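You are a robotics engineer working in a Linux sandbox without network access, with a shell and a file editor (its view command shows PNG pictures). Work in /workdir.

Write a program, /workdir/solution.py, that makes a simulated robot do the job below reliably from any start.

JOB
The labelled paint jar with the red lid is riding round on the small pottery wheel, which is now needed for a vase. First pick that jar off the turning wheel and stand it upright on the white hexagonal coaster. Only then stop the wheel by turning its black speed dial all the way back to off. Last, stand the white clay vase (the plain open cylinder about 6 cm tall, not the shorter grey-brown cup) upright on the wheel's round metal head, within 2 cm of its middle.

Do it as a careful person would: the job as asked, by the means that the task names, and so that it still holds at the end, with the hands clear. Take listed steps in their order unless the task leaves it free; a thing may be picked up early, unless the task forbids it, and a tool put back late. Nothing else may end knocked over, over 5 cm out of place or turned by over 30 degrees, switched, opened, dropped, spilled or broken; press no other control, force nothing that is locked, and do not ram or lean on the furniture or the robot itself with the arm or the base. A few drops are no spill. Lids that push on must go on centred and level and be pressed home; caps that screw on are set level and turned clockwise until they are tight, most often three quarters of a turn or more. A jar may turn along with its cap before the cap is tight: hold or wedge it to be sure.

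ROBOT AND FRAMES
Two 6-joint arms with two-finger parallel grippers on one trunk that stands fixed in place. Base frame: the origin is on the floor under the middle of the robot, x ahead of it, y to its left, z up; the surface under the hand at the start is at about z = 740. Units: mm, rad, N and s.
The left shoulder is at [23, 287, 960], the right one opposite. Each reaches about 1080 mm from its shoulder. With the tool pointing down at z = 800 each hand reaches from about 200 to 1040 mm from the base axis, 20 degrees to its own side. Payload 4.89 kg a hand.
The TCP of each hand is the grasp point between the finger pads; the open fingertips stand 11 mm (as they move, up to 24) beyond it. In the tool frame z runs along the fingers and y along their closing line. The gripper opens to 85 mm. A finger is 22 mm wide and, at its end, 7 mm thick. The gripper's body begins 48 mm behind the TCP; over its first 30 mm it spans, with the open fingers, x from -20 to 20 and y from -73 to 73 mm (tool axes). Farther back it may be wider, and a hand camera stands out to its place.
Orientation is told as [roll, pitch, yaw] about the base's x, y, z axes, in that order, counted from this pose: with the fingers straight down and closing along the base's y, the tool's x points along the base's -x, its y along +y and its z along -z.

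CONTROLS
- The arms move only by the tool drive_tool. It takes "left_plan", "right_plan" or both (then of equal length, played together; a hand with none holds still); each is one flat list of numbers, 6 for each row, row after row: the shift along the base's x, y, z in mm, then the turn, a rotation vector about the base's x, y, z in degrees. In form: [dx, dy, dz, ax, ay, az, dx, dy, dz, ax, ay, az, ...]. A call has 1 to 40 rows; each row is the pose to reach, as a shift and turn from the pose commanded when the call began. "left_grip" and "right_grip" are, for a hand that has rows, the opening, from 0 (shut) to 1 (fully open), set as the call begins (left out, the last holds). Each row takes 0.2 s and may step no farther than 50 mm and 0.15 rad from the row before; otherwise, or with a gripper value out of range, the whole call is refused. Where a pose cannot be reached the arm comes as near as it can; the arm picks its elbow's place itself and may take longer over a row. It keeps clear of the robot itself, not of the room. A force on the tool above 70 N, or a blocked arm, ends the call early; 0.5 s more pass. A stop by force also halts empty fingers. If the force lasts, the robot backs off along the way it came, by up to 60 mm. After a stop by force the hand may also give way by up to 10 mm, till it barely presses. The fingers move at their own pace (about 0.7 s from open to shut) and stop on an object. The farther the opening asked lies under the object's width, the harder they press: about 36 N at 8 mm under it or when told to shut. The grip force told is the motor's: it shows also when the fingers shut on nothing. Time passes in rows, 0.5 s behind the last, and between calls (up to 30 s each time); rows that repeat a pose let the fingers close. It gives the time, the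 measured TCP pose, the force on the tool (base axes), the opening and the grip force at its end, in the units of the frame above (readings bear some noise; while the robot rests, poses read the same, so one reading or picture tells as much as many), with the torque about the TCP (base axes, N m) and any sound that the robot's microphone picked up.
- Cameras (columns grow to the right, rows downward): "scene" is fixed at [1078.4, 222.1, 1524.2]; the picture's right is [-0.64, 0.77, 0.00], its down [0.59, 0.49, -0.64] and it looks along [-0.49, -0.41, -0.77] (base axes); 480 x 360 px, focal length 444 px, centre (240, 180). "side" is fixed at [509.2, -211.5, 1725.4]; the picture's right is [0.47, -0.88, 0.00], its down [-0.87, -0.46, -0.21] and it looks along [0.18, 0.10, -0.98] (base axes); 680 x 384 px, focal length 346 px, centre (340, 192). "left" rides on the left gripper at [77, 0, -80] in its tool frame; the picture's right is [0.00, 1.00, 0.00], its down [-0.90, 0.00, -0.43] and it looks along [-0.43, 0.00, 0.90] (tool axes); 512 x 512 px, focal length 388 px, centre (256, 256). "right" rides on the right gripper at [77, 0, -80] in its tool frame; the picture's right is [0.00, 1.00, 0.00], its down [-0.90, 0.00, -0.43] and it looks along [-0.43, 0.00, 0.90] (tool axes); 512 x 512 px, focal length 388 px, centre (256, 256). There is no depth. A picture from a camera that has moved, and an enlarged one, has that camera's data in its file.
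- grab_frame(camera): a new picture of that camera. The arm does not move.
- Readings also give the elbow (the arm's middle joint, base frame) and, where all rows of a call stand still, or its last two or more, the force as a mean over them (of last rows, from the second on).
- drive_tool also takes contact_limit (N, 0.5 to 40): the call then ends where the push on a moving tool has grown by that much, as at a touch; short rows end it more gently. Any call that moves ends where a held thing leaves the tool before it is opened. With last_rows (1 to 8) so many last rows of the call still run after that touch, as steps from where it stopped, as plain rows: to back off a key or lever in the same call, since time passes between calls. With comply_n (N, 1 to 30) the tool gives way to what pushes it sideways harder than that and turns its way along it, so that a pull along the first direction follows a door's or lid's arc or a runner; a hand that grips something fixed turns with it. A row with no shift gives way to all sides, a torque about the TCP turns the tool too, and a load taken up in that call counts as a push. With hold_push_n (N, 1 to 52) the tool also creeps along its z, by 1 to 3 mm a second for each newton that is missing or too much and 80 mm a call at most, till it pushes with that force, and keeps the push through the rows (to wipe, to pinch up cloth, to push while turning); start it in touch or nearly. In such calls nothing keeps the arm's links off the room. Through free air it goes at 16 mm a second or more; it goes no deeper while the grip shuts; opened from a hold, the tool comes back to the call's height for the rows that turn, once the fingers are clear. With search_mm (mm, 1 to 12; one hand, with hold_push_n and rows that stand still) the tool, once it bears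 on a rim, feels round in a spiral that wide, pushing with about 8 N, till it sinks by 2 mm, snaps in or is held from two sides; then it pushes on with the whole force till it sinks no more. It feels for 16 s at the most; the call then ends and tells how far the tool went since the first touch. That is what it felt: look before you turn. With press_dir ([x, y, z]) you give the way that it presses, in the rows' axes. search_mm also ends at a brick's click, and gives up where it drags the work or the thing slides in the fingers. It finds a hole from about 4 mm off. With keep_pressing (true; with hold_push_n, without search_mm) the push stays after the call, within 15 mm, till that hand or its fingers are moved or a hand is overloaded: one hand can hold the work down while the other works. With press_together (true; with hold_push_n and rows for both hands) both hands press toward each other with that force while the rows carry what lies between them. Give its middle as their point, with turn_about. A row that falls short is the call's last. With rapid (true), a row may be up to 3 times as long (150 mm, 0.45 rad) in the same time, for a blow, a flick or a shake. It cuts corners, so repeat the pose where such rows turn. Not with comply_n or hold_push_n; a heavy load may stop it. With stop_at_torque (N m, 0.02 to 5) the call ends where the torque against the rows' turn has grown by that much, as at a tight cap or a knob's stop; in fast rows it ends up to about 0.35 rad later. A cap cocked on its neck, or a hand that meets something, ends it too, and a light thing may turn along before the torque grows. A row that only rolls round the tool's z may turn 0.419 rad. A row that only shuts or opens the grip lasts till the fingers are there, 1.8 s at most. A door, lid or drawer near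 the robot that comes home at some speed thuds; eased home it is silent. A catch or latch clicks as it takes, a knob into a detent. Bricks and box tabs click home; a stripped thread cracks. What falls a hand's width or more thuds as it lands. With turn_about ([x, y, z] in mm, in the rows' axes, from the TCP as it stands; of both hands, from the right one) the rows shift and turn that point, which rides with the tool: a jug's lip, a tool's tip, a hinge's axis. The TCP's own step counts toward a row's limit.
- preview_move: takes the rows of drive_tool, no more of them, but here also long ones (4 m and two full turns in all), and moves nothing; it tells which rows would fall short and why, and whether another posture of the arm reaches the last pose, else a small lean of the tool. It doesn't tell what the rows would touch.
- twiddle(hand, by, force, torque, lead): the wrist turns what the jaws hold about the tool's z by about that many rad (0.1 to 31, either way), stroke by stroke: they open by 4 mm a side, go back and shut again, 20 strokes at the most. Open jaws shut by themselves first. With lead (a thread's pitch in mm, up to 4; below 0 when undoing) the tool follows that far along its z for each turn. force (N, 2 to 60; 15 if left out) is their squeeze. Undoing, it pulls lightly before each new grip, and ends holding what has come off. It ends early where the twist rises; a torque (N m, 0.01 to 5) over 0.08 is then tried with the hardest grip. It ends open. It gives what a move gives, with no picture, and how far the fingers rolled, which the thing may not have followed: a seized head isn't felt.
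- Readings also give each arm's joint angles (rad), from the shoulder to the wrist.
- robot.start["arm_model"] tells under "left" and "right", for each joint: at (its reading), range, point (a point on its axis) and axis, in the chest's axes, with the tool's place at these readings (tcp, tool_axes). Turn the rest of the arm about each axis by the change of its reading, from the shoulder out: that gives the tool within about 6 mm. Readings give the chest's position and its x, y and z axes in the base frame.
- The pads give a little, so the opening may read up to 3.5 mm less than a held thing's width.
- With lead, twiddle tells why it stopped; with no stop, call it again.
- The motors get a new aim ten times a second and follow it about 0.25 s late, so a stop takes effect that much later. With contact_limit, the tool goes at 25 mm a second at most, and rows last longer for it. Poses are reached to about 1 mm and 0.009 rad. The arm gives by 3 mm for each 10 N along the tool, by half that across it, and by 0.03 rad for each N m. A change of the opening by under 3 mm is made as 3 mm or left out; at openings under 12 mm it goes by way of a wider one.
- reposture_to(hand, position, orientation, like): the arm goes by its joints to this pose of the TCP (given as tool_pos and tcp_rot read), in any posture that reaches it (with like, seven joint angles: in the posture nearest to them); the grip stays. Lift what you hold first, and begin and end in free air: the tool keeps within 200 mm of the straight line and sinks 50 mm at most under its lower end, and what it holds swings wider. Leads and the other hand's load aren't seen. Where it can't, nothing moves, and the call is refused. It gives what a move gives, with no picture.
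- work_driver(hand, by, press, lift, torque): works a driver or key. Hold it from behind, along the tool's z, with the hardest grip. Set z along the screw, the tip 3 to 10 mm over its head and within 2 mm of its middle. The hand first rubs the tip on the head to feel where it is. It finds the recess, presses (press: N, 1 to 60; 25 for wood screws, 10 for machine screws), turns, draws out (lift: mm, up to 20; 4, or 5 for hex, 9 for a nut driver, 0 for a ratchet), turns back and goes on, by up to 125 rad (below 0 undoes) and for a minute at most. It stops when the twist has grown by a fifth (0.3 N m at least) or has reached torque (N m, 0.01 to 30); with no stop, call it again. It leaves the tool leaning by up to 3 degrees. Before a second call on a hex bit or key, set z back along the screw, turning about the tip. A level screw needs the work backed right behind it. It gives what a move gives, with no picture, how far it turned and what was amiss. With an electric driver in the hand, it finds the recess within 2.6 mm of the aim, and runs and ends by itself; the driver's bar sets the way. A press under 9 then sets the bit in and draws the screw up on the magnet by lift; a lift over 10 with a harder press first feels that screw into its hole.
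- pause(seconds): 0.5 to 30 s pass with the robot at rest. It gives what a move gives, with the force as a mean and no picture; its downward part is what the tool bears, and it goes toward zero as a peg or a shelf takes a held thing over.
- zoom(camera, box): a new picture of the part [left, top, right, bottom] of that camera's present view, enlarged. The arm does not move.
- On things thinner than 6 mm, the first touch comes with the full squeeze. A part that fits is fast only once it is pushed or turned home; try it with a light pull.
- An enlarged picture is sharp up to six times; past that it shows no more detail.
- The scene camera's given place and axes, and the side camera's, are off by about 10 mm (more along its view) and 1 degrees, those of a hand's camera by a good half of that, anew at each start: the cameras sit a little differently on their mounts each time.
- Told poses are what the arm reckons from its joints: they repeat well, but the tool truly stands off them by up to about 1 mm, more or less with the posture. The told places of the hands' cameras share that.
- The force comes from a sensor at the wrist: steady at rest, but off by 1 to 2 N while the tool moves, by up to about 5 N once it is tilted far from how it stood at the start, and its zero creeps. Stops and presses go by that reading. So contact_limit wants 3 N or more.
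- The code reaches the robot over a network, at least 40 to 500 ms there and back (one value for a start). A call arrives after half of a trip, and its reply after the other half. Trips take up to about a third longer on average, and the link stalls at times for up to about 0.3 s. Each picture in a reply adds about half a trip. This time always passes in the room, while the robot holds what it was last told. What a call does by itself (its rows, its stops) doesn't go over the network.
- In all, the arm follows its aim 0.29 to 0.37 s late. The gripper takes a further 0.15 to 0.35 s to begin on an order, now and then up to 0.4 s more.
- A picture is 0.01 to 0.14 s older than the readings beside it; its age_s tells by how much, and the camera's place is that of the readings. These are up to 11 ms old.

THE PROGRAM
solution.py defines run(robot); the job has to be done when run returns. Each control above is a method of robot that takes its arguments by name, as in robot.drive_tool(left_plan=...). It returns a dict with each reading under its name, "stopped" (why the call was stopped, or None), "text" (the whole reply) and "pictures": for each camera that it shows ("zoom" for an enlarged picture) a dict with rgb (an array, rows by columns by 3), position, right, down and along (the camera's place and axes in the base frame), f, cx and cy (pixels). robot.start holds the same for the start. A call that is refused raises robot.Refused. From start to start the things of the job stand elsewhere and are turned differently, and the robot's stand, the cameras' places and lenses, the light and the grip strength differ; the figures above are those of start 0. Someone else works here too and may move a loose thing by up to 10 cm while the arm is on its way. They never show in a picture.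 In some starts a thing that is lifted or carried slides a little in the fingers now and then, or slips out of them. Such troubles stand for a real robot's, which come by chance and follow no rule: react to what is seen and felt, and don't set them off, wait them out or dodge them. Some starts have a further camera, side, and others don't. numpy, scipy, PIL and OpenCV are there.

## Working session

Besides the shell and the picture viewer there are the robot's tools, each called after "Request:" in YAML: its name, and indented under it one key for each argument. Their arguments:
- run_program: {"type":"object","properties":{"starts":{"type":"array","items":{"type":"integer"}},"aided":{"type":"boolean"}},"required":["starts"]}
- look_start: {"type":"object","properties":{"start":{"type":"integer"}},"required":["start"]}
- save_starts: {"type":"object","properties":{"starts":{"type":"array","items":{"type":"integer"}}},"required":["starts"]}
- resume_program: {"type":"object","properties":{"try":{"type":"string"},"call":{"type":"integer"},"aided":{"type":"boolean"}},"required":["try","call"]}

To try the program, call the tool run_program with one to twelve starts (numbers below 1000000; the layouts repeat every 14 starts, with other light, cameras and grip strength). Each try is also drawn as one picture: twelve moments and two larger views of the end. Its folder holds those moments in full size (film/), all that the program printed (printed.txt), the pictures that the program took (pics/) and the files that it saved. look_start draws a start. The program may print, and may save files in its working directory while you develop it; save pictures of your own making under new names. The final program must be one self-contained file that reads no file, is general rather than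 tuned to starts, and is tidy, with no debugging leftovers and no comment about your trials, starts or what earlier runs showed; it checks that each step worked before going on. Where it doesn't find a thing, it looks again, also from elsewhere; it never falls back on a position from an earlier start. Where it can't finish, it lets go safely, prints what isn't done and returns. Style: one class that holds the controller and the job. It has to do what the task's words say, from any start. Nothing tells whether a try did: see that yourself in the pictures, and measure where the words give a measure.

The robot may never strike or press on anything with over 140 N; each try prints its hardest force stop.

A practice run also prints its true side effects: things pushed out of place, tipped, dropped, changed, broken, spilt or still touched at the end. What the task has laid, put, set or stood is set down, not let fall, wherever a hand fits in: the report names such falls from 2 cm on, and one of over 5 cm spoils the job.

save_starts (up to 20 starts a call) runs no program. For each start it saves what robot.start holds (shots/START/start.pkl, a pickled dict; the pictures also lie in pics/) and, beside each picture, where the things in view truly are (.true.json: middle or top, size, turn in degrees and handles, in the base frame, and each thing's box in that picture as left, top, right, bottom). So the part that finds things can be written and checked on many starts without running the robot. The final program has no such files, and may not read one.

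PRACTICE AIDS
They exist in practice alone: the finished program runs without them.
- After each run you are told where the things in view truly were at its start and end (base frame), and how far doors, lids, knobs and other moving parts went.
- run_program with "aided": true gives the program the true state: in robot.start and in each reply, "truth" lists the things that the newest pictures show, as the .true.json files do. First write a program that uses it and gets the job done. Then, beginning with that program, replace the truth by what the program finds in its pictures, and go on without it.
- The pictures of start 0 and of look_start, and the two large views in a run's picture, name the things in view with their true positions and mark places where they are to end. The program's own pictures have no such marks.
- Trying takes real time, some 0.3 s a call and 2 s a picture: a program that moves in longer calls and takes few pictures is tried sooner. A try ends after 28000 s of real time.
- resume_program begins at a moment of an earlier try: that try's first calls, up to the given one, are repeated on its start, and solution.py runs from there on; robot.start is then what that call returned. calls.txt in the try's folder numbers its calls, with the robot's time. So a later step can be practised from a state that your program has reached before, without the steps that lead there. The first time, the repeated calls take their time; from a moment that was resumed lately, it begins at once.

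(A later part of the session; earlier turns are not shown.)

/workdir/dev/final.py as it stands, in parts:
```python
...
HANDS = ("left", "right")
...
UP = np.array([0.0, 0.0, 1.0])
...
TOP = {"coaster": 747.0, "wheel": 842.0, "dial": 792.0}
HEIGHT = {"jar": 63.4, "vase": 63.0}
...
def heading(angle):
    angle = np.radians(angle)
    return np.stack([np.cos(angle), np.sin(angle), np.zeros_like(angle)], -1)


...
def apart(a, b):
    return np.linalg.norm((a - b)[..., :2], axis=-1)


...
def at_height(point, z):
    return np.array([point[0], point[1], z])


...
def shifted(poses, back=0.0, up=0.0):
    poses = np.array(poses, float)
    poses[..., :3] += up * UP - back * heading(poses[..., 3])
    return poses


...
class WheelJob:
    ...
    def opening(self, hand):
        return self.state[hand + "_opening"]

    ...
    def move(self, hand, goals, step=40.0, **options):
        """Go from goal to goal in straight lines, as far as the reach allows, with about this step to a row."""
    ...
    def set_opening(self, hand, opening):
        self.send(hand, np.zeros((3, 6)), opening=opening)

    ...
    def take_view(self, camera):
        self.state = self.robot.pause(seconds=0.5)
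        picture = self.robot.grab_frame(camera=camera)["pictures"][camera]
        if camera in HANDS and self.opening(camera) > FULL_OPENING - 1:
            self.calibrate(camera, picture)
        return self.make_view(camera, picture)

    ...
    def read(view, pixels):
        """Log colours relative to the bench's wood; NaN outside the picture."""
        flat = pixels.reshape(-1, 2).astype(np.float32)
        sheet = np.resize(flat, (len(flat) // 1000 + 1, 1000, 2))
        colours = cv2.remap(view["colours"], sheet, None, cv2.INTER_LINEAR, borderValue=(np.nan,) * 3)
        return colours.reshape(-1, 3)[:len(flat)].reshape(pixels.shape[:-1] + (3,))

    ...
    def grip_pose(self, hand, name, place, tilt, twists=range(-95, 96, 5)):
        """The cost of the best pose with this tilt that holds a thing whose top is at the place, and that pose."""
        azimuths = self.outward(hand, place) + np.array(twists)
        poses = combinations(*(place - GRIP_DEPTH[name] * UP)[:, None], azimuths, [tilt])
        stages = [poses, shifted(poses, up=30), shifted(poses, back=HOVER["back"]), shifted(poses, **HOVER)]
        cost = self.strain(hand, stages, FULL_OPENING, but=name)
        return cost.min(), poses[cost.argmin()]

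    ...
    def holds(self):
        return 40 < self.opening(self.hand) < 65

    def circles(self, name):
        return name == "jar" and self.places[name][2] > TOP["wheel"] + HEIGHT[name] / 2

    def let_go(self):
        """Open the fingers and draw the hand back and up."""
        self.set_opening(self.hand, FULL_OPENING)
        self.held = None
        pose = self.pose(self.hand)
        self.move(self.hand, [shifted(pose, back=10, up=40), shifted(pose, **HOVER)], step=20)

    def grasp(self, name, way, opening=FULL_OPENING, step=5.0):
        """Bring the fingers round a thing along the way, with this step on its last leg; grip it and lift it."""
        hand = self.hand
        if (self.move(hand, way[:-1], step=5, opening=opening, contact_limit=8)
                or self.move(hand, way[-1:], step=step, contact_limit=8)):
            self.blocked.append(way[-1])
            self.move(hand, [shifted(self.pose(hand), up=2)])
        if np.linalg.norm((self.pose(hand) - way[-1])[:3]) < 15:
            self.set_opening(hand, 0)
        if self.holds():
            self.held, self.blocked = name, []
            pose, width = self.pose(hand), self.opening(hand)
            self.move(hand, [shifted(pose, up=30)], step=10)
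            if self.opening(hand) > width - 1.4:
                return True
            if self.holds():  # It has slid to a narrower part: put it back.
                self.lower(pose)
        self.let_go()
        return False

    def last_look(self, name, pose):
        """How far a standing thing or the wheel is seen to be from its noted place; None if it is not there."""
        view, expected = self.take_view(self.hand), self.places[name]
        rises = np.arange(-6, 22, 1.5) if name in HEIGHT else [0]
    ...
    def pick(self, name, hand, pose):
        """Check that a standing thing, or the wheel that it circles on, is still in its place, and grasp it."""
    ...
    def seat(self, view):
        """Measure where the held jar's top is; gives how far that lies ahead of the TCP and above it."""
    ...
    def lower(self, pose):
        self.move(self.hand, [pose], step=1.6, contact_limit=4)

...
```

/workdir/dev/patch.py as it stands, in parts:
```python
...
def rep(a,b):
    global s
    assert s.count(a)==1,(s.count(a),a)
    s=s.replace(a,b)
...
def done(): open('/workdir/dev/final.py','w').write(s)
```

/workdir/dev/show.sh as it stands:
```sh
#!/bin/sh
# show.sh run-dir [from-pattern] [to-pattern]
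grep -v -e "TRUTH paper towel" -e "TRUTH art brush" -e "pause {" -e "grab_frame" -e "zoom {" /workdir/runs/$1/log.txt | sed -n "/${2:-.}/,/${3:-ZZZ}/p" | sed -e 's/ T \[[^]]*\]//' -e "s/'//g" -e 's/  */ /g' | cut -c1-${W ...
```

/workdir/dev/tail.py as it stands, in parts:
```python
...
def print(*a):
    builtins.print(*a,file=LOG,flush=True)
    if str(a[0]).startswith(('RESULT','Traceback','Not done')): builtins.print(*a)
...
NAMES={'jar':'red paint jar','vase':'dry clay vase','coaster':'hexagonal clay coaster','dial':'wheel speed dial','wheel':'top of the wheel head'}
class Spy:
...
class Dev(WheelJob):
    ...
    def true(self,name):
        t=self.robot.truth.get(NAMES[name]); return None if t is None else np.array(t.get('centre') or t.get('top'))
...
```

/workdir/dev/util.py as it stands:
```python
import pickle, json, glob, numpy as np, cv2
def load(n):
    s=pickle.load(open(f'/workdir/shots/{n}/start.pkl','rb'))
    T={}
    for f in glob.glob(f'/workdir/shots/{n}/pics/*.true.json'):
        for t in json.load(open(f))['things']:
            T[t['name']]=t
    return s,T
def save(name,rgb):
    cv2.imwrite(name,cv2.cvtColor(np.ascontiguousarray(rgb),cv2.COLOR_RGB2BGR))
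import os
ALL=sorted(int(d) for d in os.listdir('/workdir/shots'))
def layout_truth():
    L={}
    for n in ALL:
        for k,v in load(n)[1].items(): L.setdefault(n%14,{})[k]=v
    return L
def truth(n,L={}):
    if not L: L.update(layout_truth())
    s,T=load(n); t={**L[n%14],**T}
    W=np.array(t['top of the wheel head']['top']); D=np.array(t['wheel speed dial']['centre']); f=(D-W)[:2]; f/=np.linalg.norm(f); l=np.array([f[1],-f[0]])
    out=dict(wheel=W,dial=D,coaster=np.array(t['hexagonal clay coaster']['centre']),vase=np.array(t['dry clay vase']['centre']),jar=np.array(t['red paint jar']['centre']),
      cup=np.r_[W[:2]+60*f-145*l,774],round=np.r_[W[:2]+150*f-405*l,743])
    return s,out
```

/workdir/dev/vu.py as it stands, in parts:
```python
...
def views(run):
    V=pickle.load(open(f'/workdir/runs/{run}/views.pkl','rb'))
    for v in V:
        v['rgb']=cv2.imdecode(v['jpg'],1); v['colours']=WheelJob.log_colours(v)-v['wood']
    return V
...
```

```bash
cd /workdir; cat > dev/st1.py <<'E'
import sys,re,glob,numpy as np
def nums(s): return np.array([float(x) for x in re.findall(r'-?\d+\.?\d*',s)])
for d in sorted(glob.glob('/workdir/runs/0[012]*')):
    try: L=open(d+'/log.txt').read().split('\n')
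    except: continue
    if int(d.split('/')[-1][:3])<12: continue
    i=next((k for k,l in enumerate(L) if l.startswith('pick jar')),None)
    if i is None: continue
    j=next((k for k in range(i,len(L)) if "_grip': 0.0" in L[k]),None)
    if j is None: continue
    orb=[l for l in L[i:j+2] if 'TRUTH orbit' in l]
    if not orb: continue
    calls=[k for k in range(j,len(L)) if re.match(r'\s+#\d+ t=',L[k])][:3]
    def info(k):
        l=L[k]; p=nums(l.split('->')[1].split(']')[0]); o=float(l.split('open ')[1].split()[0])
        t=[x for x in L[k+1:k+3] if 'TRUTH red paint jar' in x]
        a=None
        if t:
            q=nums(t[0].split(']')[0]); h=np.array([np.cos(np.radians(p[3])),np.sin(np.radians(p[3]))])
            a=(round(float((q[:2]-p[:2])@h)),round(float(q[2]-p[2])),t[0].split('tilt ')[1].split()[0])
        return o,a,('LEFT' if 'left the tool' in l else '')
    print(d.split('/')[-1],orb[-1].split()[-1],*[info(k) for k in calls], 'INJ' if any('INJECT' in l for l in L[:calls[-1]]) else '')
E
python dev/st1.py
```

```text
012_start14 9.5 (52.5, None, '') (52.5, (-8, -7, '0'), '') (52.5, (-7, -7, '0'), '') 
012_start16 10.3 (52.1, None, '') (52.1, (-11, -6, '0'), '') (52.1, (-11, -6, '0'), '') 
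012_start18 10.2 (52.8, None, '') (52.8, (-9, -7, '1'), '') (52.8, (-9, -7, '0'), '') 
012_start19 7.6 (52.4, None, '') (52.4, (-9, -6, '1'), '') (52.4, (-9, -7, '0'), '') 
012_start24 6.1 (54.1, None, '') (54.1, (6, -6, '0'), '') (54.1, (6, -6, '0'), '') 
012_start25 29.2 (0.0, (47, -100, '65'), '') (10.1, None, '') (85.1, None, '') 
018_start28 14.1 (52.1, None, '') (52.1, (15, -6, '0'), '') (52.1, (14, -7, '5'), '') 
018_start29 4.1 (53.6, None, '') (50.4, (-2, -29, '0'), '') (50.4, (-2, -29, '0'), '') 
018_start30 12.1 (53.5, None, '') (53.5, (11, -5, '0'), '') (53.2, (11, -5, '0'), '') 
018_start41 13.2 (52.4, None, '') (51.7, (-23, -25, '9'), '') (51.7, (-23, -26, '8'), '') 
019_start31 1.0 (52.4, None, '') (52.4, (4, -5, '0'), '') (52.4, (4, -5, '0'), '') 
019_start32 11.2 (52.8, None, '') (52.8, (15, -4, '0'), '') (52.8, (15, -4, '1'), '') 
019_start33 6.3 (53.6, None, '') (50.4, None, '') (20.0, (-37, -150, '179'), 'LEFT') 
019_start34 5.0 (53.7, None, '') (53.7, (0, -4, '0'), '') (53.7, (0, -4, '0'), '') 
019_start35 11.7 (52.1, (-8, 26, '0'), '') (52.1, (-8, -4, '0'), '') (52.1, (-8, -5, '0'), '') 
019_start36 12.6 (53.0, None, '') (53.0, (16, -4, '0'), '') (53.0, (16, -4, '0'), '') 
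019_start41 13.2 (52.8, None, '') (52.8, (-8, -5, '0'), '') (51.7, (-11, -10, '2'), '') 
020_start33 8.9 (53.2, None, '') (53.2, (-7, -5, '1'), '') (52.0, (-8, -8, '4'), '') 
021_start37 12.4 (53.5, None, '') (53.5, (16, -4, '0'), '') (1.3, (-7, -62, '31'), 'LEFT') INJ
021_start38 12.4 (53.6, None, '') (53.6, (16, -5, '1'), '') (53.6, (16, -4, '1'), '') INJ
021_start39 9.1 (52.5, None, '') (52.5, (-5, -4, '1'), '') (52.5, (-5, -4, '0'), '') INJ
021_start40 10.0 (53.7, None, '') (53.7, (14, -5, '0'), '') (53.7, (14, -5, '0'), '') INJ
022_start37 10.2 (54.0, None, '') (54.0, (14, -5, '0'), '') (0.0, None, 'LEFT') INJ
022_start38 1.0 (53.6, None, '') (53.6, (3, -5, '0'), '') (53.6, (4, -5, '0'), '') INJ
022_start39 9.1 (53.8, None, '') (53.8, (-7, -5, '1'), '') (53.8, (-6, -5, '0'), '') INJ
022_start40 12.4 (53.1, None, '') (53.1, (16, -4, '0'), '') (53.1, (16, -4, '0'), '') INJ
023_start42 12.2 (53.5, None, '') (53.5, (-12, -4, '0'), '') (53.5, (-11, -5, '0'), '') INJ
023_start43 6.1 (52.6, None, '') (52.6, (11, -4, '0'), '') (52.6, (11, -4, '0'), '') INJ
023_start44 12.6 (53.2, None, '') (53.2, (15, -4, '1'), '') (53.2, (16, -5, '0'), '') INJ
023_start45 12.1 (52.9, None, '') (52.9, (-7, -3, '0'), '') (52.9, (-7, -3, '0'), '') INJ
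023_start46 11.2 (53.4, None, '') (53.4, (15, -4, '0'), '') (53.4, (15, -4, '0'), '') INJ
023_start47 11.7 (53.7, None, '') (53.7, (15, -5, '1'), '') (53.7, (16, -4, '0'), '') INJ
025_start43 12.2 (53.0, None, '') (53.0, (16, -4, '0'), '') (52.3, (17, -5, '1'), '') INJ
025_start44 5.8 (53.6, None, '') (53.6, (-3, -4, '0'), '') (53.2, (-3, -3, '0'), '') INJ
025_start48 5.0 (53.5, None, '') (53.5, (-3, -4, '0'), '') (53.5, (-3, -4, '0'), '') INJ
025_start49 12.4 (52.6, None, '') (52.6, (16, -5, '0'), '') (52.6, (16, -5, '0'), '') INJ
025_start50 5.1 (53.2, None, '') (53.2, (-1, -4, '0'), '') (53.2, (-1, -4, '1'), '') INJ
025_start55 10.8 (52.5, None, '') (52.5, (15, -4, '0'), '') (52.5, (15, -4, '0'), '') INJ
026_start44 9.4 (52.0, None, '') (52.0, (-6, -5, '0'), '') (52.0, (-6, -5, '0'), '') INJ
026_start47 12.1 (52.5, None, '') (52.5, (14, -4, '0'), '') (52.5, (14, -4, '0'), '') INJ
026_start48 9.4 (52.4, None, '') (52.4, (-8, -4, '0'), '') (52.4, (-8, -4, '0'), '') INJ
026_start50 5.1 (52.1, None, '') (52.1, (-1, -4, '0'), '') (52.1, (-1, -5, '0'), '') INJ
028_start56 13.0 (52.0, None, '') (52.0, (-10, -6, '1'), '') (52.0, (-9, -5, '0'), '') 
028_start57 9.5 (52.8, None, '') (52.8, (-4, -4, '0'), '') (52.8, (-5, -4, '0'), '') 
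028_start58 12.1 (53.2, None, '') (53.2, (-8, -4, '0'), '') (52.8, (-8, -5, '0'), '') 
028_start59 8.5 (53.6, None, '') (53.6, (-4, -6, '0'), '') (53.6, (-4, -6, '1'), '') 
028_start60 14.3 (52.8, None, '') (50.4, (20, -35, '5'), '') (50.4, None, '') 
028_start61 9.8 (52.0, None, '') (52.0, (-7, -4, '0'), '') (0.0, (-40, -158, '90'), 'LEFT') 
028_start62 12.5 (52.8, None, '') (31.2, (-27, -45, '50'), 'LEFT') (84.8, (-45, -136, '0'), '') 
```

```bash
cd /workdir; cat dev/build.sh dev/exp29.py dev/exp26.py; ls dev; sed -n 20,40p runs/028_start60/calls.txt | cut -c1-150; grep -l "76" dev/exp*.py
```

```text
#!/bin/sh
cd /workdir/dev; if [ "$1" = final ]; then cp final.py ../solution.py; else cat final.py tail.py $1 > ../solution.py; fi; python -m py_compile ../solution.py && echo built; rm -rf ../__pycache__

_run=run
def run(robot):
    robot.start['pictures'].pop('side',None)
    _run(robot)

class Drop(Dev):
    """practice only: let the thing fall in mid carry, again and again"""
    todo=None
    def carry(self,pose):
        name=self.held
        if self.todo==name and self.holds():
            self.todo=None; hand=self.hand; p=self.pose(hand); h=max(CARRY_HEIGHT,p[2])
            a=shifted(p,up=h-p[2]); b=shifted(pose,up=h-pose[2]); L=apart(a[:3],b[:3])
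            d=self.rng.uniform(*self.span[name]); print('INJECT',name,round(d),'of',round(L))
            self.move(hand,[a,a+(b-a)*min(d/L,0.9)]) or self.move(hand,[a+(b-a)*min((d+60)/L,1)],opening=2*RADIUS[name]+self.rng.uniform(3,12))
            self.set_opening(hand,0)
        return super().carry(pose)
    def run(self):
        self.rng=np.random.default_rng(int(self.robot.start['left_tool_pos'][0]*10)+SEED)
        self.span={'jar':(75,125),'vase':(20,120)}
        self.todo='jar'; self.move_jar(); print('RESULT jar',self.true('jar'),self.true('coaster'))
        for k in range(LOOPS):
            self.bring('jar',self.places['wheel']+HEIGHT['jar']*UP+np.array([8,0,0]))
            self.todo='jar'; self.transfer('jar','coaster'); print('RESULT jar',self.true('jar'),self.true('coaster'))
        self.stop_wheel(); self.todo='vase'; self.transfer('vase','wheel'); print('RESULT vase',self.true('vase'),self.true('wheel'))
        self.park(self.hand)
SEED,LOOPS=0,0
def run(robot):
    j=Drop(Spy(robot))
    try: j.run()
    except Unfinished as e: print('Not done',e)
    except Exception: print(traceback.format_exc())
    pickle.dump(j.saved,open('views.pkl','wb'))
__pycache__
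a.txt
a1.txt
a2.txt
a3.txt
ba.py
base.py
build.sh
c.txt
cal.pkl
crops.py
ev.py
exp1.py
exp20.py
exp21.py
exp22.py
exp23.py
exp24.py
exp25.py
exp26.py
exp27.py
exp28.py
exp29.py
fcal.py
fcal2.py
final.py
final_v1.py
final_v2.py
final_v3.py
final_v4.py
fing.py
geo.py
geo2.py
geo3.py
held.py
held2.py
hex.pkl
j0.txt
j1.txt
kin.py
lifts.py
m.png
m2.png
mont.py
mount.py
mounts.pkl
p1.py
p2.py
p3.py
p4.py
p5.py
p6.py
p7.py
p8.py
p9.py
patch.py
per.py
rec.py
show.sh
side.py
side2.py
sim2d.py
st1.py
t_cal.py
t_conf.py
t_det.py
t_f1.py
t_f2.py
t_f3.py
t_f4.py
t_fall.py
t_ff.py
t_ff2.py
t_g.py
t_hex.py
t_hex2.py
t_hex3.py
t_hex4.py
t_hov.py
t_in.py
t_ly.py
t_ly2.py
t_ly3.py
t_m.py
t_mouth.py
t_plan.py
t_prof.py
t_raise.py
t_sure.py
t_v3.py
t_v4.py
t_vase.py
t_vase2.py
tail.py
tr.py
tr2.py
util.py
v.txt
v0.txt
v1.txt
vase_c.pkl
vu.py
20 31.8 s grab_frame
21 37.6 s drive_tool
22 43.2 s drive_tool
23 44.3 s pause
24 44.5 s grab_frame
25 49.1 s drive_tool
26 57.8 s drive_tool
27 66.3 s drive_tool
28 74.9 s drive_tool
29 83.2 s drive_tool
30 91.5 s drive_tool
31 93.4 s drive_tool
32 96.0 s drive_tool
33 97.7 s drive_tool
34 99.6 s drive_tool
35 102.1 s drive_tool
36 104.5 s drive_tool
37 105.6 s pause
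38 105.8 s grab_frame
39 110.0 s drive_tool
40 111.2 s pause
```

```bash
cd /workdir; head -50 dev/sim2d.py; for f in dev/exp1.py dev/exp2[0-5].py dev/exp27.py; do echo "--- $f"; head -12 $f | cut -c1-170; done
```

```text
import numpy as np
# quasi-static jar on a spinning head between two flat pads (window +-win in x)
def run(r0,ph,sched,mu,k,e,win,u=60,w=2*np.pi,R=27):
    p=np.array([r0*np.cos(ph),r0*np.sin(ph)]); g=np.full_like(ph,85.); dt=0.002; lost=np.zeros(len(ph),bool); done=lost.copy(); out=np.zeros(len(ph))
    for goal,T in sched:
        for i in range(int(T/dt)):
            g=np.maximum(goal,g-2*u*dt); c,s=np.cos(w*dt),np.sin(w*dt); p=np.array([c*p[0]-s*p[1],s*p[0]+c*p[1]])
            for sg in (1,-1):
                pen=np.maximum(sg*(p[1]-e)-(g/2-R),0)
                p[0]+=sg*np.minimum(mu*pen,dt*w*(R+sg*p[1])/k); p[1]-=sg*pen
                lost|=(pen>0)&(np.abs(p[0])>win)&~done
            new=(g<=2*R)&~done; out[new]=p[0][new]; done|=new
    return lost.mean(),np.abs(out[~lost]).max() if (~lost).any() else 0,np.median(np.abs(out))
ph=np.linspace(0,2*np.pi,180,endpoint=False)
for name,steps in [('direct',[]),('to79',[82,79]),('to73',[82,79,76,73]),('to70',[82,79,76,73,70]),('to67',[82,79,76,73,70,67]),('to64',[82,79,76,73,70,67,64])]:
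    line=f'{name:7}'
    for mu,k in [(1,2),(1,3.25),(1.3,2)]:
        for e in (0.5,2.5):
            l,m,md=run(15.6,ph,[(s,1.3) for s in steps]+[(40,.5)],mu,k,e,20); line+=f' | mu{mu} k{k} e{e}: {l:.2f} {m:4.1f} {md:4.1f}'
    print(line)
--- dev/exp1.py

def run(robot):
    j=Dev(Spy(robot))
    for h in HANDS: j.calibrate(h,robot.start['pictures'][h])
    j.places['wheel']=j.true('wheel').astype(float)
    W=j.locate('wheel',842.)
    top=W+63.4*UP
    c,hand,pose=min(((c,h,p) for h in HANDS for t in (30,35,40,45,50) for c,p in [j.grip_choices(h,'jar',top,t)]),key=lambda a:a[0])
    j.use(hand); j.travel(hand,shifted(pose,back=40,up=55),opening=85); j.state=j.robot.pause(seconds=.5)
    W2=j.spot(j.take_view(hand),'wheel',W,10); side=heading(pose[3]+90)
    print('RESULT tilt',pose[4],'lateral err first',(W-j.true('wheel'))@side,'hover',None if W2 is None else (W2-j.true('wheel'))@side)
    if W2 is not None: pose[:3]+=((W2-W)@side)*side
--- dev/exp20.py

def run(robot):
    r=Spy(robot); j=WheelJob.__new__(WheelJob); j.robot=r; j.state=robot.start
    for i in range(6):
        j.send('right',[[0,0,4*k,0,0,0] for k in range(1,6)])
        print('RESULT',j.state['time_s'],j.state['right_tool_pos'],j.opening('right'),j.state['right_grip_force'],j.state['stopped'],r.truth.get('red paint jar',{}).get('
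        if j.opening('right')<40: break
    else:
        j.move=None
        j.send('right',[[0,0,-4*k,0,0,0] for k in range(1,36)])
--- dev/exp21.py

def run(robot):
    robot.pause(seconds=0.5)
--- dev/exp22.py

class Lay(Dev):
    def run(self):
        rng=np.random.default_rng(int(self.robot.start['left_tool_pos'][0]*10))
        for name in ("vase", "coaster", "wheel"): self.find(name)
        self.read_dial(); self.inspect("wheel"); self.places["jar"]=self.places["wheel"]+HEIGHT["jar"]*UP
        f=self.front(self.places['dial']); l=np.cross(UP,f); W=self.places['wheel']
        for name in ('jar','vase'):
            src=self.places[name]
            for _ in range(200):
                spot=at_height(W+rng.uniform(190,380)*f+rng.uniform(-170,150)*l,BENCH+RADIUS[name]+12)
                if min(apart(spot,self.places[o]) for o in ('vase','jar') if o!=name)>110 and apart(spot,self.places['coaster'])>60: break
--- dev/exp23.py

class Trials(Dev):
    def run(self):
        rng=np.random.default_rng(int(self.robot.start['left_tool_pos'][0]*10))
        self.places['wheel']=W=self.true('wheel').astype(float)
        top=W+HEIGHT['jar']*UP
        tilt=TILTS[int(rng.integers(len(TILTS)))]
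        for tilt in (tilt,40,45,50):
            c,pose,hand=min([(*self.grip_pose(h,'jar',top,tilt),h) for h in HANDS],key=lambda c:c[0])
            if np.isfinite(c): break
        self.use(hand); self.travel(hand,shifted(pose,**HOVER),opening=85)
        self.move(hand,[shifted(pose,back=40),pose],step=5,contact_limit=8)
--- dev/exp24.py

class Trials(Dev):
    def dial_on(self,hand):
        off = bearing(self.places["wheel"] - self.places["dial"]) + DIAL_OFF
        now=self.robot.truth[NAMES['dial']]['now']
        tilts = np.arange(25, 56, 2.5)
        stages = [self.dial_poses([a], tilts) for a in np.linspace(off, off-60, 5)]
        cost=self.strain(hand, stages+[shifted(stages[0],back=30,up=40)], 12, but="dial"); t=tilts[cost.argmin()]
        p=self.dial_poses([off-now],[t])[0]
        self.travel(hand,shifted(p,back=30,up=40),opening=24); self.move(hand,[p],step=8); self.set_opening(hand,0,rows=3)
        self.follow(hand,self.dial_poses(np.r_[np.arange(off-now,off-61,-5),off-61.5,off-61.5],[t]))
        self.set_opening(hand,15); self.move(hand,[shifted(self.pose(hand),back=35,up=35)],step=15)
--- dev/exp25.py

class Trials(Dev):
    def dial_on(self,hand):
        off = bearing(self.places["wheel"] - self.places["dial"]) + DIAL_OFF
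        now=self.robot.truth[NAMES['dial']]['now']
        tilts = np.arange(25, 56, 2.5)
        stages = [self.dial_poses([a], tilts) for a in np.linspace(off, off-60, 5)]
        cost=self.strain(hand, stages+[shifted(stages[0],back=30,up=40)], 12, but="dial"); t=tilts[cost.argmin()]
        p=self.dial_poses([off-now],[t])[0]
        self.travel(hand,shifted(p,back=30,up=40),opening=24); self.move(hand,[p],step=8); self.set_opening(hand,0,rows=3)
        self.follow(hand,self.dial_poses(np.r_[np.arange(off-now,off-61,-5),off-61.5,off-61.5],[t]))
        self.set_opening(hand,15); self.move(hand,[shifted(self.pose(hand),back=35,up=35)],step=15)
--- dev/exp27.py

def run(robot):
    j=WheelJob.__new__(WheelJob); j.robot=robot; j.state=robot.start
    builtins.print(robot.start['text'][:900])
    builtins.print(robot.start['left_joint angles'],robot.start['right_tool_pos'])
    p=j.pose('left'); goal=np.array([324.4,310.9,925,55.5,40.]); pos,axes=j.frame('left')
    part=p+(goal-p)*np.linspace(0,1,11)[1:,None]
    turns = Rotation.from_matrix(tool_axes(part) @ axes.T).as_rotvec(degrees=True)
    rows=np.hstack([part[:, :3] - pos, turns]).ravel().tolist()
    builtins.print(robot.preview_move(left_plan=rows)['text'][:1200])
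    o=robot.drive_tool(left_plan=rows); builtins.print(o['text'][:900], o['stopped'])
```

```bash
cd /workdir; cat dev/vu.py; cat > dev/shv.py <<'E'
import sys,pickle,cv2,numpy as np
run=sys.argv[1]; ids=[int(a) for a in sys.argv[2:]]
V=pickle.load(open(f'/workdir/runs/{run}/views.pkl','rb'))
ims=[cv2.resize(cv2.imdecode(V[i]['jpg'],1)[:,:,::-1],(512,512)) for i in ids]
cv2.imwrite('/workdir/dev/m.png',np.hstack(ims))
E
python dev/shv.py 028_start62 20 21
```

```text
from util import *
from final import *
np.set_printoptions(suppress=True,precision=2,linewidth=170)
J=WheelJob.__new__(WheelJob)
def views(run):
    V=pickle.load(open(f'/workdir/runs/{run}/views.pkl','rb'))
    for v in V:
        v['rgb']=cv2.imdecode(v['jpg'],1); v['colours']=WheelJob.log_colours(v)-v['wood']
    return V
def rings(v,base,prof,u=UP,sc=2,gain=1.6):
    im=cv2.resize(np.clip(v['rgb']*gain,0,255).astype(np.uint8),None,fx=sc,fy=sc,interpolation=cv2.INTER_CUBIC)
    a=np.cross(u,[0.3,0.5,0.1]); a/=np.linalg.norm(a); b=np.cross(u,a); t=np.radians(np.arange(0,360,4))[:,None]
    for h,r in prof:
        p=(J.project(v,base+h*u+r*(np.cos(t)*a+np.sin(t)*b))+0.5)*sc-0.5
        for q in p: cv2.circle(im,(int(round(q[0])),int(round(q[1]))),1,(0,255,0),-1)
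    return im
```

View /workdir/dev/m.png

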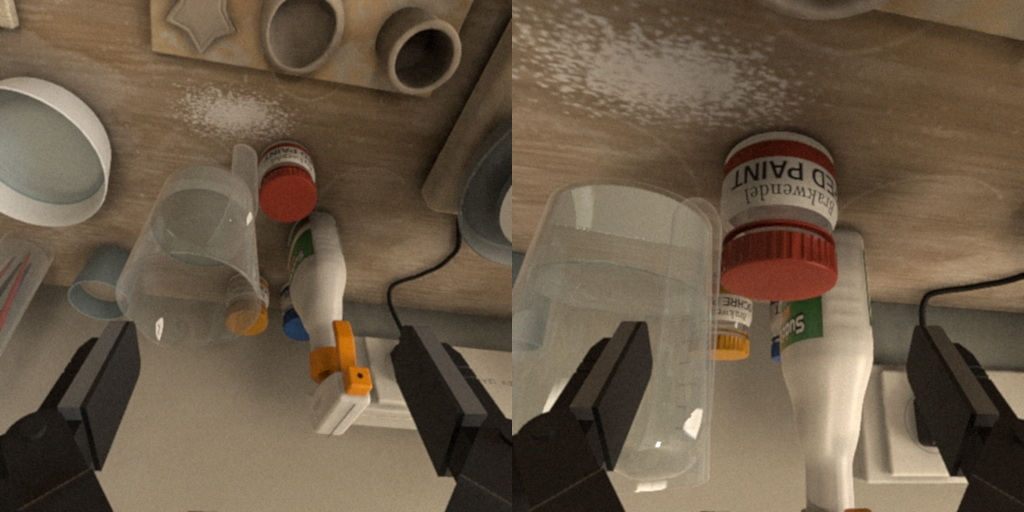

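```bash
cd /workdir/dev; cp final.py final_v5.py; cat patch.py; cat > p10.py <<'E'
from patch import *
rep('''        return 40 < self.opening(self.hand) < 65
''','''        return 40 < self.opening(self.hand) < 70
''')
rep('''            if self.holds():  # It has slid to a narrower part: put it back.
                self.lower(pose)
        self.let_go()
        return False
''','''            if self.holds():
                self.put_back(name, pose)
        self.let_go()
        return False

    def put_back(self, name, pose):
        """Lower a thing that has slid in the fingers; on the turning wheel, onto the middle, where it stays put."""
        if self.circles(name):
            self.seat(self.take_view(self.hand))
            shift = np.r_[(self.places["wheel"] - self.places[name])[:2], 0, 0, 0]
            self.move(self.hand, [self.pose(self.hand) + shift], step=3)
            pose = pose + shift
        self.lower(pose)
''')
done()
E
python p10.py; cd ..; sh dev/build.sh exp29.py
```

```text
s=open('/workdir/dev/final.py').read()
def rep(a,b):
    global s
    assert s.count(a)==1,(s.count(a),a)
    s=s.replace(a,b)
def between(a,b,new):
    global s
    assert s.count(a)==1,(s.count(a),a)
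    i=s.index(a); j=s.index(b,i+1); s=s[:i]+new+s[j:]
def done(): open('/workdir/dev/final.py','w').write(s)
built
```

Request:
run_program:
  starts: [60]
  aided: true

```text
start 60: the program ran to its end; ended at 217 s after 81 calls; force stops 0; side effects: none; picture: runs/029_start60/film.png
truly, at the start (base frame, mm): red paint jar middle [991.0, -87.0, 872.0], turned -8.0 degrees; hexagonal clay coaster middle [761.0, 221.0, 743.0], turned -162.0 degrees; wheel speed dial middle [902.0, -10.0, 794.0], turned to 60.0 degrees (shut 0.0, open 120.0); dry clay vase middle [703.0, 82.0, 771.0], turned -149.0 degrees; top of the wheel head top [976.0, -85.0, 842.0], turned 2.0 degrees; round clay coaster middle [583.0, -265.0, 743.0], turned -135.0 degrees; lump of soft clay middle [498.0, -378.0, 766.0]; unpainted clay star middle [723.0, -264.0, 752.0], turned -135.0 degrees; clay roller middle [555.0, -442.0, 765.0], turned -135.0 degrees; damp clay bowl middle [772.0, -206.0, 762.0], turned -135.0 degrees; canvas board middle [513.0, -399.0, 746.0], turned -135.0 degrees; ware board middle [742.0, -170.0, 744.0], turned -135.0 degrees; water sprayer trigger middle [944.0, -286.0, 920.0], turned to -0.0 degrees (shut 0.0, open 20.0); water bowl middle [714.0, -452.0, 768.0], turned -135.0 degrees; water jug middle [856.0, -368.0, 812.0], turned 115.0 degrees; damp clay cup middle [831.0, -144.0, 774.0], turned -135.0 degrees
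truly, at the end (base frame, mm): red paint jar middle [760.0, 220.0, 777.0], turned -120.0 degrees; hexagonal clay coaster middle [761.0, 221.0, 743.0], turned -162.0 degrees; wheel speed dial middle [902.0, -10.0, 794.0], turned to 0.0 degrees (shut 0.0, open 120.0); dry clay vase middle [976.0, -83.0, 873.0], turned -162.0 degrees; top of the wheel head top [976.0, -85.0, 842.0], turned -38.0 degrees; lump of soft clay middle [498.0, -378.0, 766.0]; clay roller middle [555.0, -442.0, 765.0], turned -135.0 degrees; canvas board middle [513.0, -399.0, 746.0], turned -135.0 degrees; pink sponge middle [484.0, -647.0, 756.0]; care card middle [569.0, -583.0, 740.0], its own corners [[499.0, -560.0, 740.0], [582.0, -656.0, 740.0], [640.0, -606.0, 740.0], [556.0, -510.0, 740.0]], 100% lying open; emery cloth middle [383.0, -665.0, 743.0], its own corners [[366.0, -612.0, 755.0], [284.0, -631.0, 744.0], [456.0, -757.0, 745.0], [466.0, -700.0, 740.0]], 100% lying open; sanding sponge middle [258.0, -651.0, 753.0]; wooden modelling spatula middle [635.0, -517.0, 742.0], turned -45.0 degrees; rubber stamp middle [566.0, -714.0, 777.0], turned -125.0 degrees; art brush middle [775.0, -624.0, 866.0], turned -117.0 degrees; round clay coaster middle [583.0, -265.0, 743.0], turned -135.0 degrees
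truly, parts that move: wheel speed dial turns from 0 (shut) to 120 (open) degrees: 60 at the start, -0 to 60.2 on the way, 0 at the end; water sprayer trigger turns from 0 (shut) to 20 (open) degrees: -0 at the start, -0 to -0 on the way, -0 at the end; wheel head turns from 0 (shut) to 180 (open) degrees: 5637.5 at the start, 5637.5 to 54457.2 on the way, 54457.2 at the end; kitchen scale tare button slides from 0 (shut) to 2 (open) mm: -0 at the start, -0 to -0 on the way, -0 at the end
```

```bash
cd /workdir; W=190 sh dev/show.sh 029_start60 'pick jar' 'stop_wheel' | head -70; python dev/rec.py '029*'
```

```text
pick jar right [975.3 -83.5 876.4 12.3 40. ]
park left
 #21 t=40.6 l rows=24 {left_grip: 1.0} -> [ 419.6 479.8 1090.1 -0. 0.3] F [-0.3 -0.4 0.4] open 85.2 0.0 
 #22 t=46.2 r rows=24 {right_grip: 1.0} -> [937. -92.2 946.5 12.2 40. ] F [ 0.1 -0.7 1. ] open 85.2 0.0 
 search wheel z 842 [(0.87, [975.7, -84.9]), (0.85, [974.2, -87.8])] err [-0.3 0.1]
 #25 t=52.3 r rows=20 {contact_limit: 8, right_grip: 0.93} -> [915.1 -97.3 876.1 12.2 40. ] F [ 0.2 -1. 1.5] open 79.2 0.1 
 #26 t=61.2 r rows=40 {contact_limit: 8} -> [925.9 -95.1 876.2 12.2 40. ] F [-0.3 -0.5 0.8] open 79.2 0.1 
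 #27 t=70.0 r rows=40 {contact_limit: 8} -> [937.9 -92.4 876.4 12.2 40. ] F [ 0. -0.8 1.2] open 79.2 0.1 
 #28 t=78.7 r rows=40 {contact_limit: 8} -> [950. -89.8 876.2 12.2 40. ] F [-0.3 -1. 0.9] open 79.2 0.1 
 #29 t=87.4 r rows=40 {contact_limit: 8} -> [961.9 -87.1 876.9 12.2 40. ] F [-0.2 -0.6 1. ] open 79.2 0.1 
 TRUTH orbit 12.0
 #30 t=96.0 r rows=39 {contact_limit: 8} -> [972.6 -85. 876.4 12.2 40. ] F [-0.2 -0.6 0.6] open 79.2 0.1 
 TRUTH orbit 11.4
 #31 t=97.9 r rows=3 {right_grip: 0.0} -> [972.3 -84.8 876.7 12.4 40. ] F [-0.1 -0.6 0.7] open 52.4 31.4 
 TRUTH orbit 13.2
 #32 t=99.6 r rows=5 {} -> [972.8 -84.7 906.8 12.4 40. ] F [-0.2 -0.8 -0.8] open 52.4 32.0 
 TRUTH red paint jar [964. -87. 902.] tilt 0 now None
 = pick True
set_down jar [761.4 221.7 781.4 39.4 40. ]
 #33 t=104.0 r rows=18 {} -> [760.9 221.3 831.4 39.5 40.1] F [ 0.4 -1.5 -0.3] open 52.4 31.5 
 TRUTH red paint jar [754. 215. 827.] tilt 0 now None
aim_jar [761.4 221.7 781.4 39.4 40. ]
 seat [-7.3 27.8] err [ 2.1 -1.1]
 search coaster z 747 [(0.77, [762.0, 222.3]), (0.42, [738.3, 271.2])] err [1. 1.3]
 = aim_jar [767. 226.3 782.6 39.4 40. ]
 #36 t=108.7 r rows=12 {contact_limit: 6} -> [767.2 226.8 794.7 39.5 40.1] F [-0.6 -1.2 -0.7] open 52.4 31.3 
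 TRUTH red paint jar [760. 220. 790.] tilt 0 now None
 #37 t=111.8 r rows=38 {contact_limit: 4} -> [766.9 226.5 781.9 39.4 40.1] F [ 0.2 -1.1 0.8] open 52.4 31.7 stopped in row 12 (right hand): the force on the tool changed by as much as was as
 TRUTH red paint jar [760. 220. 777.] tilt 0 now None
let_go
 #38 t=113.5 r rows=3 {right_grip: 1.0} -> [766.9 226.5 781.9 39.4 40.1] F [-0.2 -1.3 0.4] open 85.2 0.0 
 #39 t=116.0 r rows=9 {} -> [736.2 201.1 851.3 39.4 40.1] F [ 0.2 -1.4 -0.2] open 85.2 0.1 
park right
 #40 t=122.4 r rows=28 {right_grip: 1.0} -> [ 419.6 -479.8 1090.1 0.2 -0.3] F [0. 0.5 0.2] open 85.2 0.1 
 #41 t=127.0 l rows=19 {left_grip: 1.0} -> [784.8 225.3 959.7 -4.7 -5.8] F [-0.3 0.1 0.3] open 85.2 0.0 
 search jar z 810 [(0.99, [758.8, 221.0]), (0.12, [705.2, 329.1])] err [-1.2 1. ]
 search coaster z 747 [(0.8, [761.9, 222.2]), (0.44, [724.1, 302.7])] err [0.9 1.2]
stop_wheel
== 029_start60
pick set[761 221 781 39 40 ] pick set[975 -83 883 12 22]
```

```bash
cd /workdir; cat dev/exp25.py; ls runs/017_start14; grep RESULT runs/017_start*/log.txt | head -70 | cut -c1-170
```

```text
class Trials(Dev):
    def dial_on(self,hand):
        off = bearing(self.places["wheel"] - self.places["dial"]) + DIAL_OFF
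        now=self.robot.truth[NAMES['dial']]['now']
        tilts = np.arange(25, 56, 2.5)
        stages = [self.dial_poses([a], tilts) for a in np.linspace(off, off-60, 5)]
        cost=self.strain(hand, stages+[shifted(stages[0],back=30,up=40)], 12, but="dial"); t=tilts[cost.argmin()]
        p=self.dial_poses([off-now],[t])[0]
        self.travel(hand,shifted(p,back=30,up=40),opening=24); self.move(hand,[p],step=8); self.set_opening(hand,0,rows=3)
        self.follow(hand,self.dial_poses(np.r_[np.arange(off-now,off-61,-5),off-61.5,off-61.5],[t]))
        self.set_opening(hand,15); self.move(hand,[shifted(self.pose(hand),back=35,up=35)],step=15)
    def run(self):
        rng=np.random.default_rng(int(self.robot.start['left_tool_pos'][0]*10))
        self.places['wheel']=W=self.true('wheel').astype(float); self.places['dial']=at_height(self.true('dial'),TOP['dial'])
        self.places['jar']=top=W+HEIGHT['jar']*UP
        def orbit(): return round(float(apart(self.true('jar'),W)),1)
        for k in range(N):
            n=STEPS[k%len(STEPS)]
            for tilt in (TILT,45,50):
                c,pose,hand=min([(*self.grip_pose(h,'jar',top,tilt),h) for h in HANDS],key=lambda c:c[0])
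                if np.isfinite(c): break
            fw,side=heading(pose[3]),heading(pose[3]+90); e=rng.normal(0,1.3); goal=pose.copy(); goal[:2]+=(e*side)[:2]
            self.use(hand); self.travel(hand,shifted(pose,**HOVER),opening=85); out=[orbit()]
            for opening,far in ((85,44),(79,42)):
                self.move(hand,[shifted(goal,back=far)],step=10); self.set_opening(hand,opening)
                for _ in range(2):
                    self.send(hand,np.outer(np.linspace(0,1,41)[1:],np.r_[(far-18)/2*fw,0,0,0])); out.append(orbit())
                if orbit()>19: break
            self.send(hand,np.outer(np.linspace(0,1,19)[1:],np.r_[18*fw,0,0,0])); out.append(orbit())
            self.set_opening(hand,0,rows=3)
            off=self.true('jar')-self.pose(hand)[:3]; op=self.opening(hand); here=self.pose(hand)
            self.move(hand,[shifted(here,up=6)]); t=self.robot.truth[NAMES['jar']]
            print('TRIAL',dict(tilt=tilt,n=n,e=round(float(e),1),orbits=out,x=round(float(off@fw),1),jt=t['tilt'],op=op,z=t['centre'][2],dial=self.robot.truth[NAMES['dial']]['now']))
            if not self.holds('jar') or t['tilt']>15: break
            here[:2]=(W-off)[:2]; self.move(hand,[shifted(here,up=6),here],step=10); self.set_opening(hand,85); self.move(hand,[shifted(here,up=40,back=10),shifted(here,**HOVER)],step=20)
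            if orbit()>10: print('TRIAL reset failed',orbit()); break
            self.turn_dial(self.robot.truth[NAMES['dial']]['now'])
            if self.robot.truth[NAMES['dial']]['now']>2: self.turn_dial(self.robot.truth[NAMES['dial']]['now'])
            self.use(hand); p=pose.copy(); p[:2]=self.true('jar')[:2]
            self.travel(hand,shifted(p,**HOVER),opening=85); self.move(hand,[p],step=15); self.set_opening(hand,0,rows=3)
            off=self.true('jar')-self.pose(hand)[:3]; p[:2]=(W-18*fw-off)[:2]
            self.move(hand,[p],step=5); self.let_go(); self.dial_on(hand)
        print('RESULT trials',k+1)
N=12; STEPS=[0]; TILT=42.5
def run(robot):
    j=Trials(Spy(robot))
    try: j.run()
    except Exception as e: print('RESULT',repr(e)); print(' '+traceback.format_exc())
calls.txt
film
film.png
log.txt
pics
printed.txt
solution.py
runs/017_start14/log.txt:RESULT trials 12
runs/017_start16/log.txt:RESULT trials 12
runs/017_start18/log.txt:RESULT trials 12
runs/017_start19/log.txt:RESULT trials 12
runs/017_start20/log.txt:RESULT trials 12
runs/017_start25/log.txt:RESULT trials 12
runs/017_start26/log.txt:RESULT trials 12
```

```bash
cd /workdir; cat > dev/exp30.py <<'E'

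class Trials(Dev):
    def run(self):
        rng=np.random.default_rng(int(self.robot.start['left_tool_pos'][0]*10))
        self.places['wheel']=W=self.true('wheel').astype(float); self.places['dial']=at_height(self.true('dial'),TOP['dial'])
        self.places['jar']=top=W+HEIGHT['jar']*UP
        def orbit(): return round(float(apart(self.true('jar'),W)),1)
        c,pose,hand=min([(*self.grip_pose(h,'jar',top,t),h) for h in HANDS for t in (40,45,50)],key=lambda c:c[0])
        fw=heading(pose[3])
        assert self.pick('jar',hand,pose.copy())
        p=self.pose(hand); p[:2]+=(W-self.true('jar'))[:2]; self.move(hand,[p]); self.lower(shifted(p,up=-50)); self.let_go()
        for k in range(N):
            a=rng.choice([-1,1])*rng.uniform(10,19); up=rng.uniform(22,31)
            p=shifted(pose,back=a,up=up)
            self.move(hand,[shifted(p,up=30),p],step=15); self.set_opening(hand,0); self.held='jar'
            self.move(hand,[shifted(p,up=3),shifted(p,up=3,back=3-a),shifted(p,up=rng.choice([0,0,3]),back=3-a)],step=5)
            t=self.robot.truth[NAMES['jar']]; before=(orbit(),t['tilt'],t['centre'][2],self.opening(hand))
            self.places['jar']=top
            if self.holds():
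                if OLD: self.lower(shifted(pose,back=3))
                else: self.put_back('jar',shifted(pose,back=3))
            t=self.robot.truth[NAMES['jar']]; mid=(orbit(),t['tilt'],t['centre'][2],self.opening(hand))
            self.let_go(); t=self.robot.truth[NAMES['jar']]
            print('TRIAL',round(a),round(up),before,mid,(orbit(),t['tilt']))
            if orbit()>9 or t['tilt']>5: break
        print('RESULT trials',k+1)
N=12; OLD=False
def run(robot):
    j=Trials(Spy(robot))
    try: j.run()
    except Exception as e: print('RESULT',repr(e)); print(' '+traceback.format_exc())
    pickle.dump(j.saved,open('views.pkl','wb'))
E
sh dev/build.sh exp30.py
```

```text
built
```

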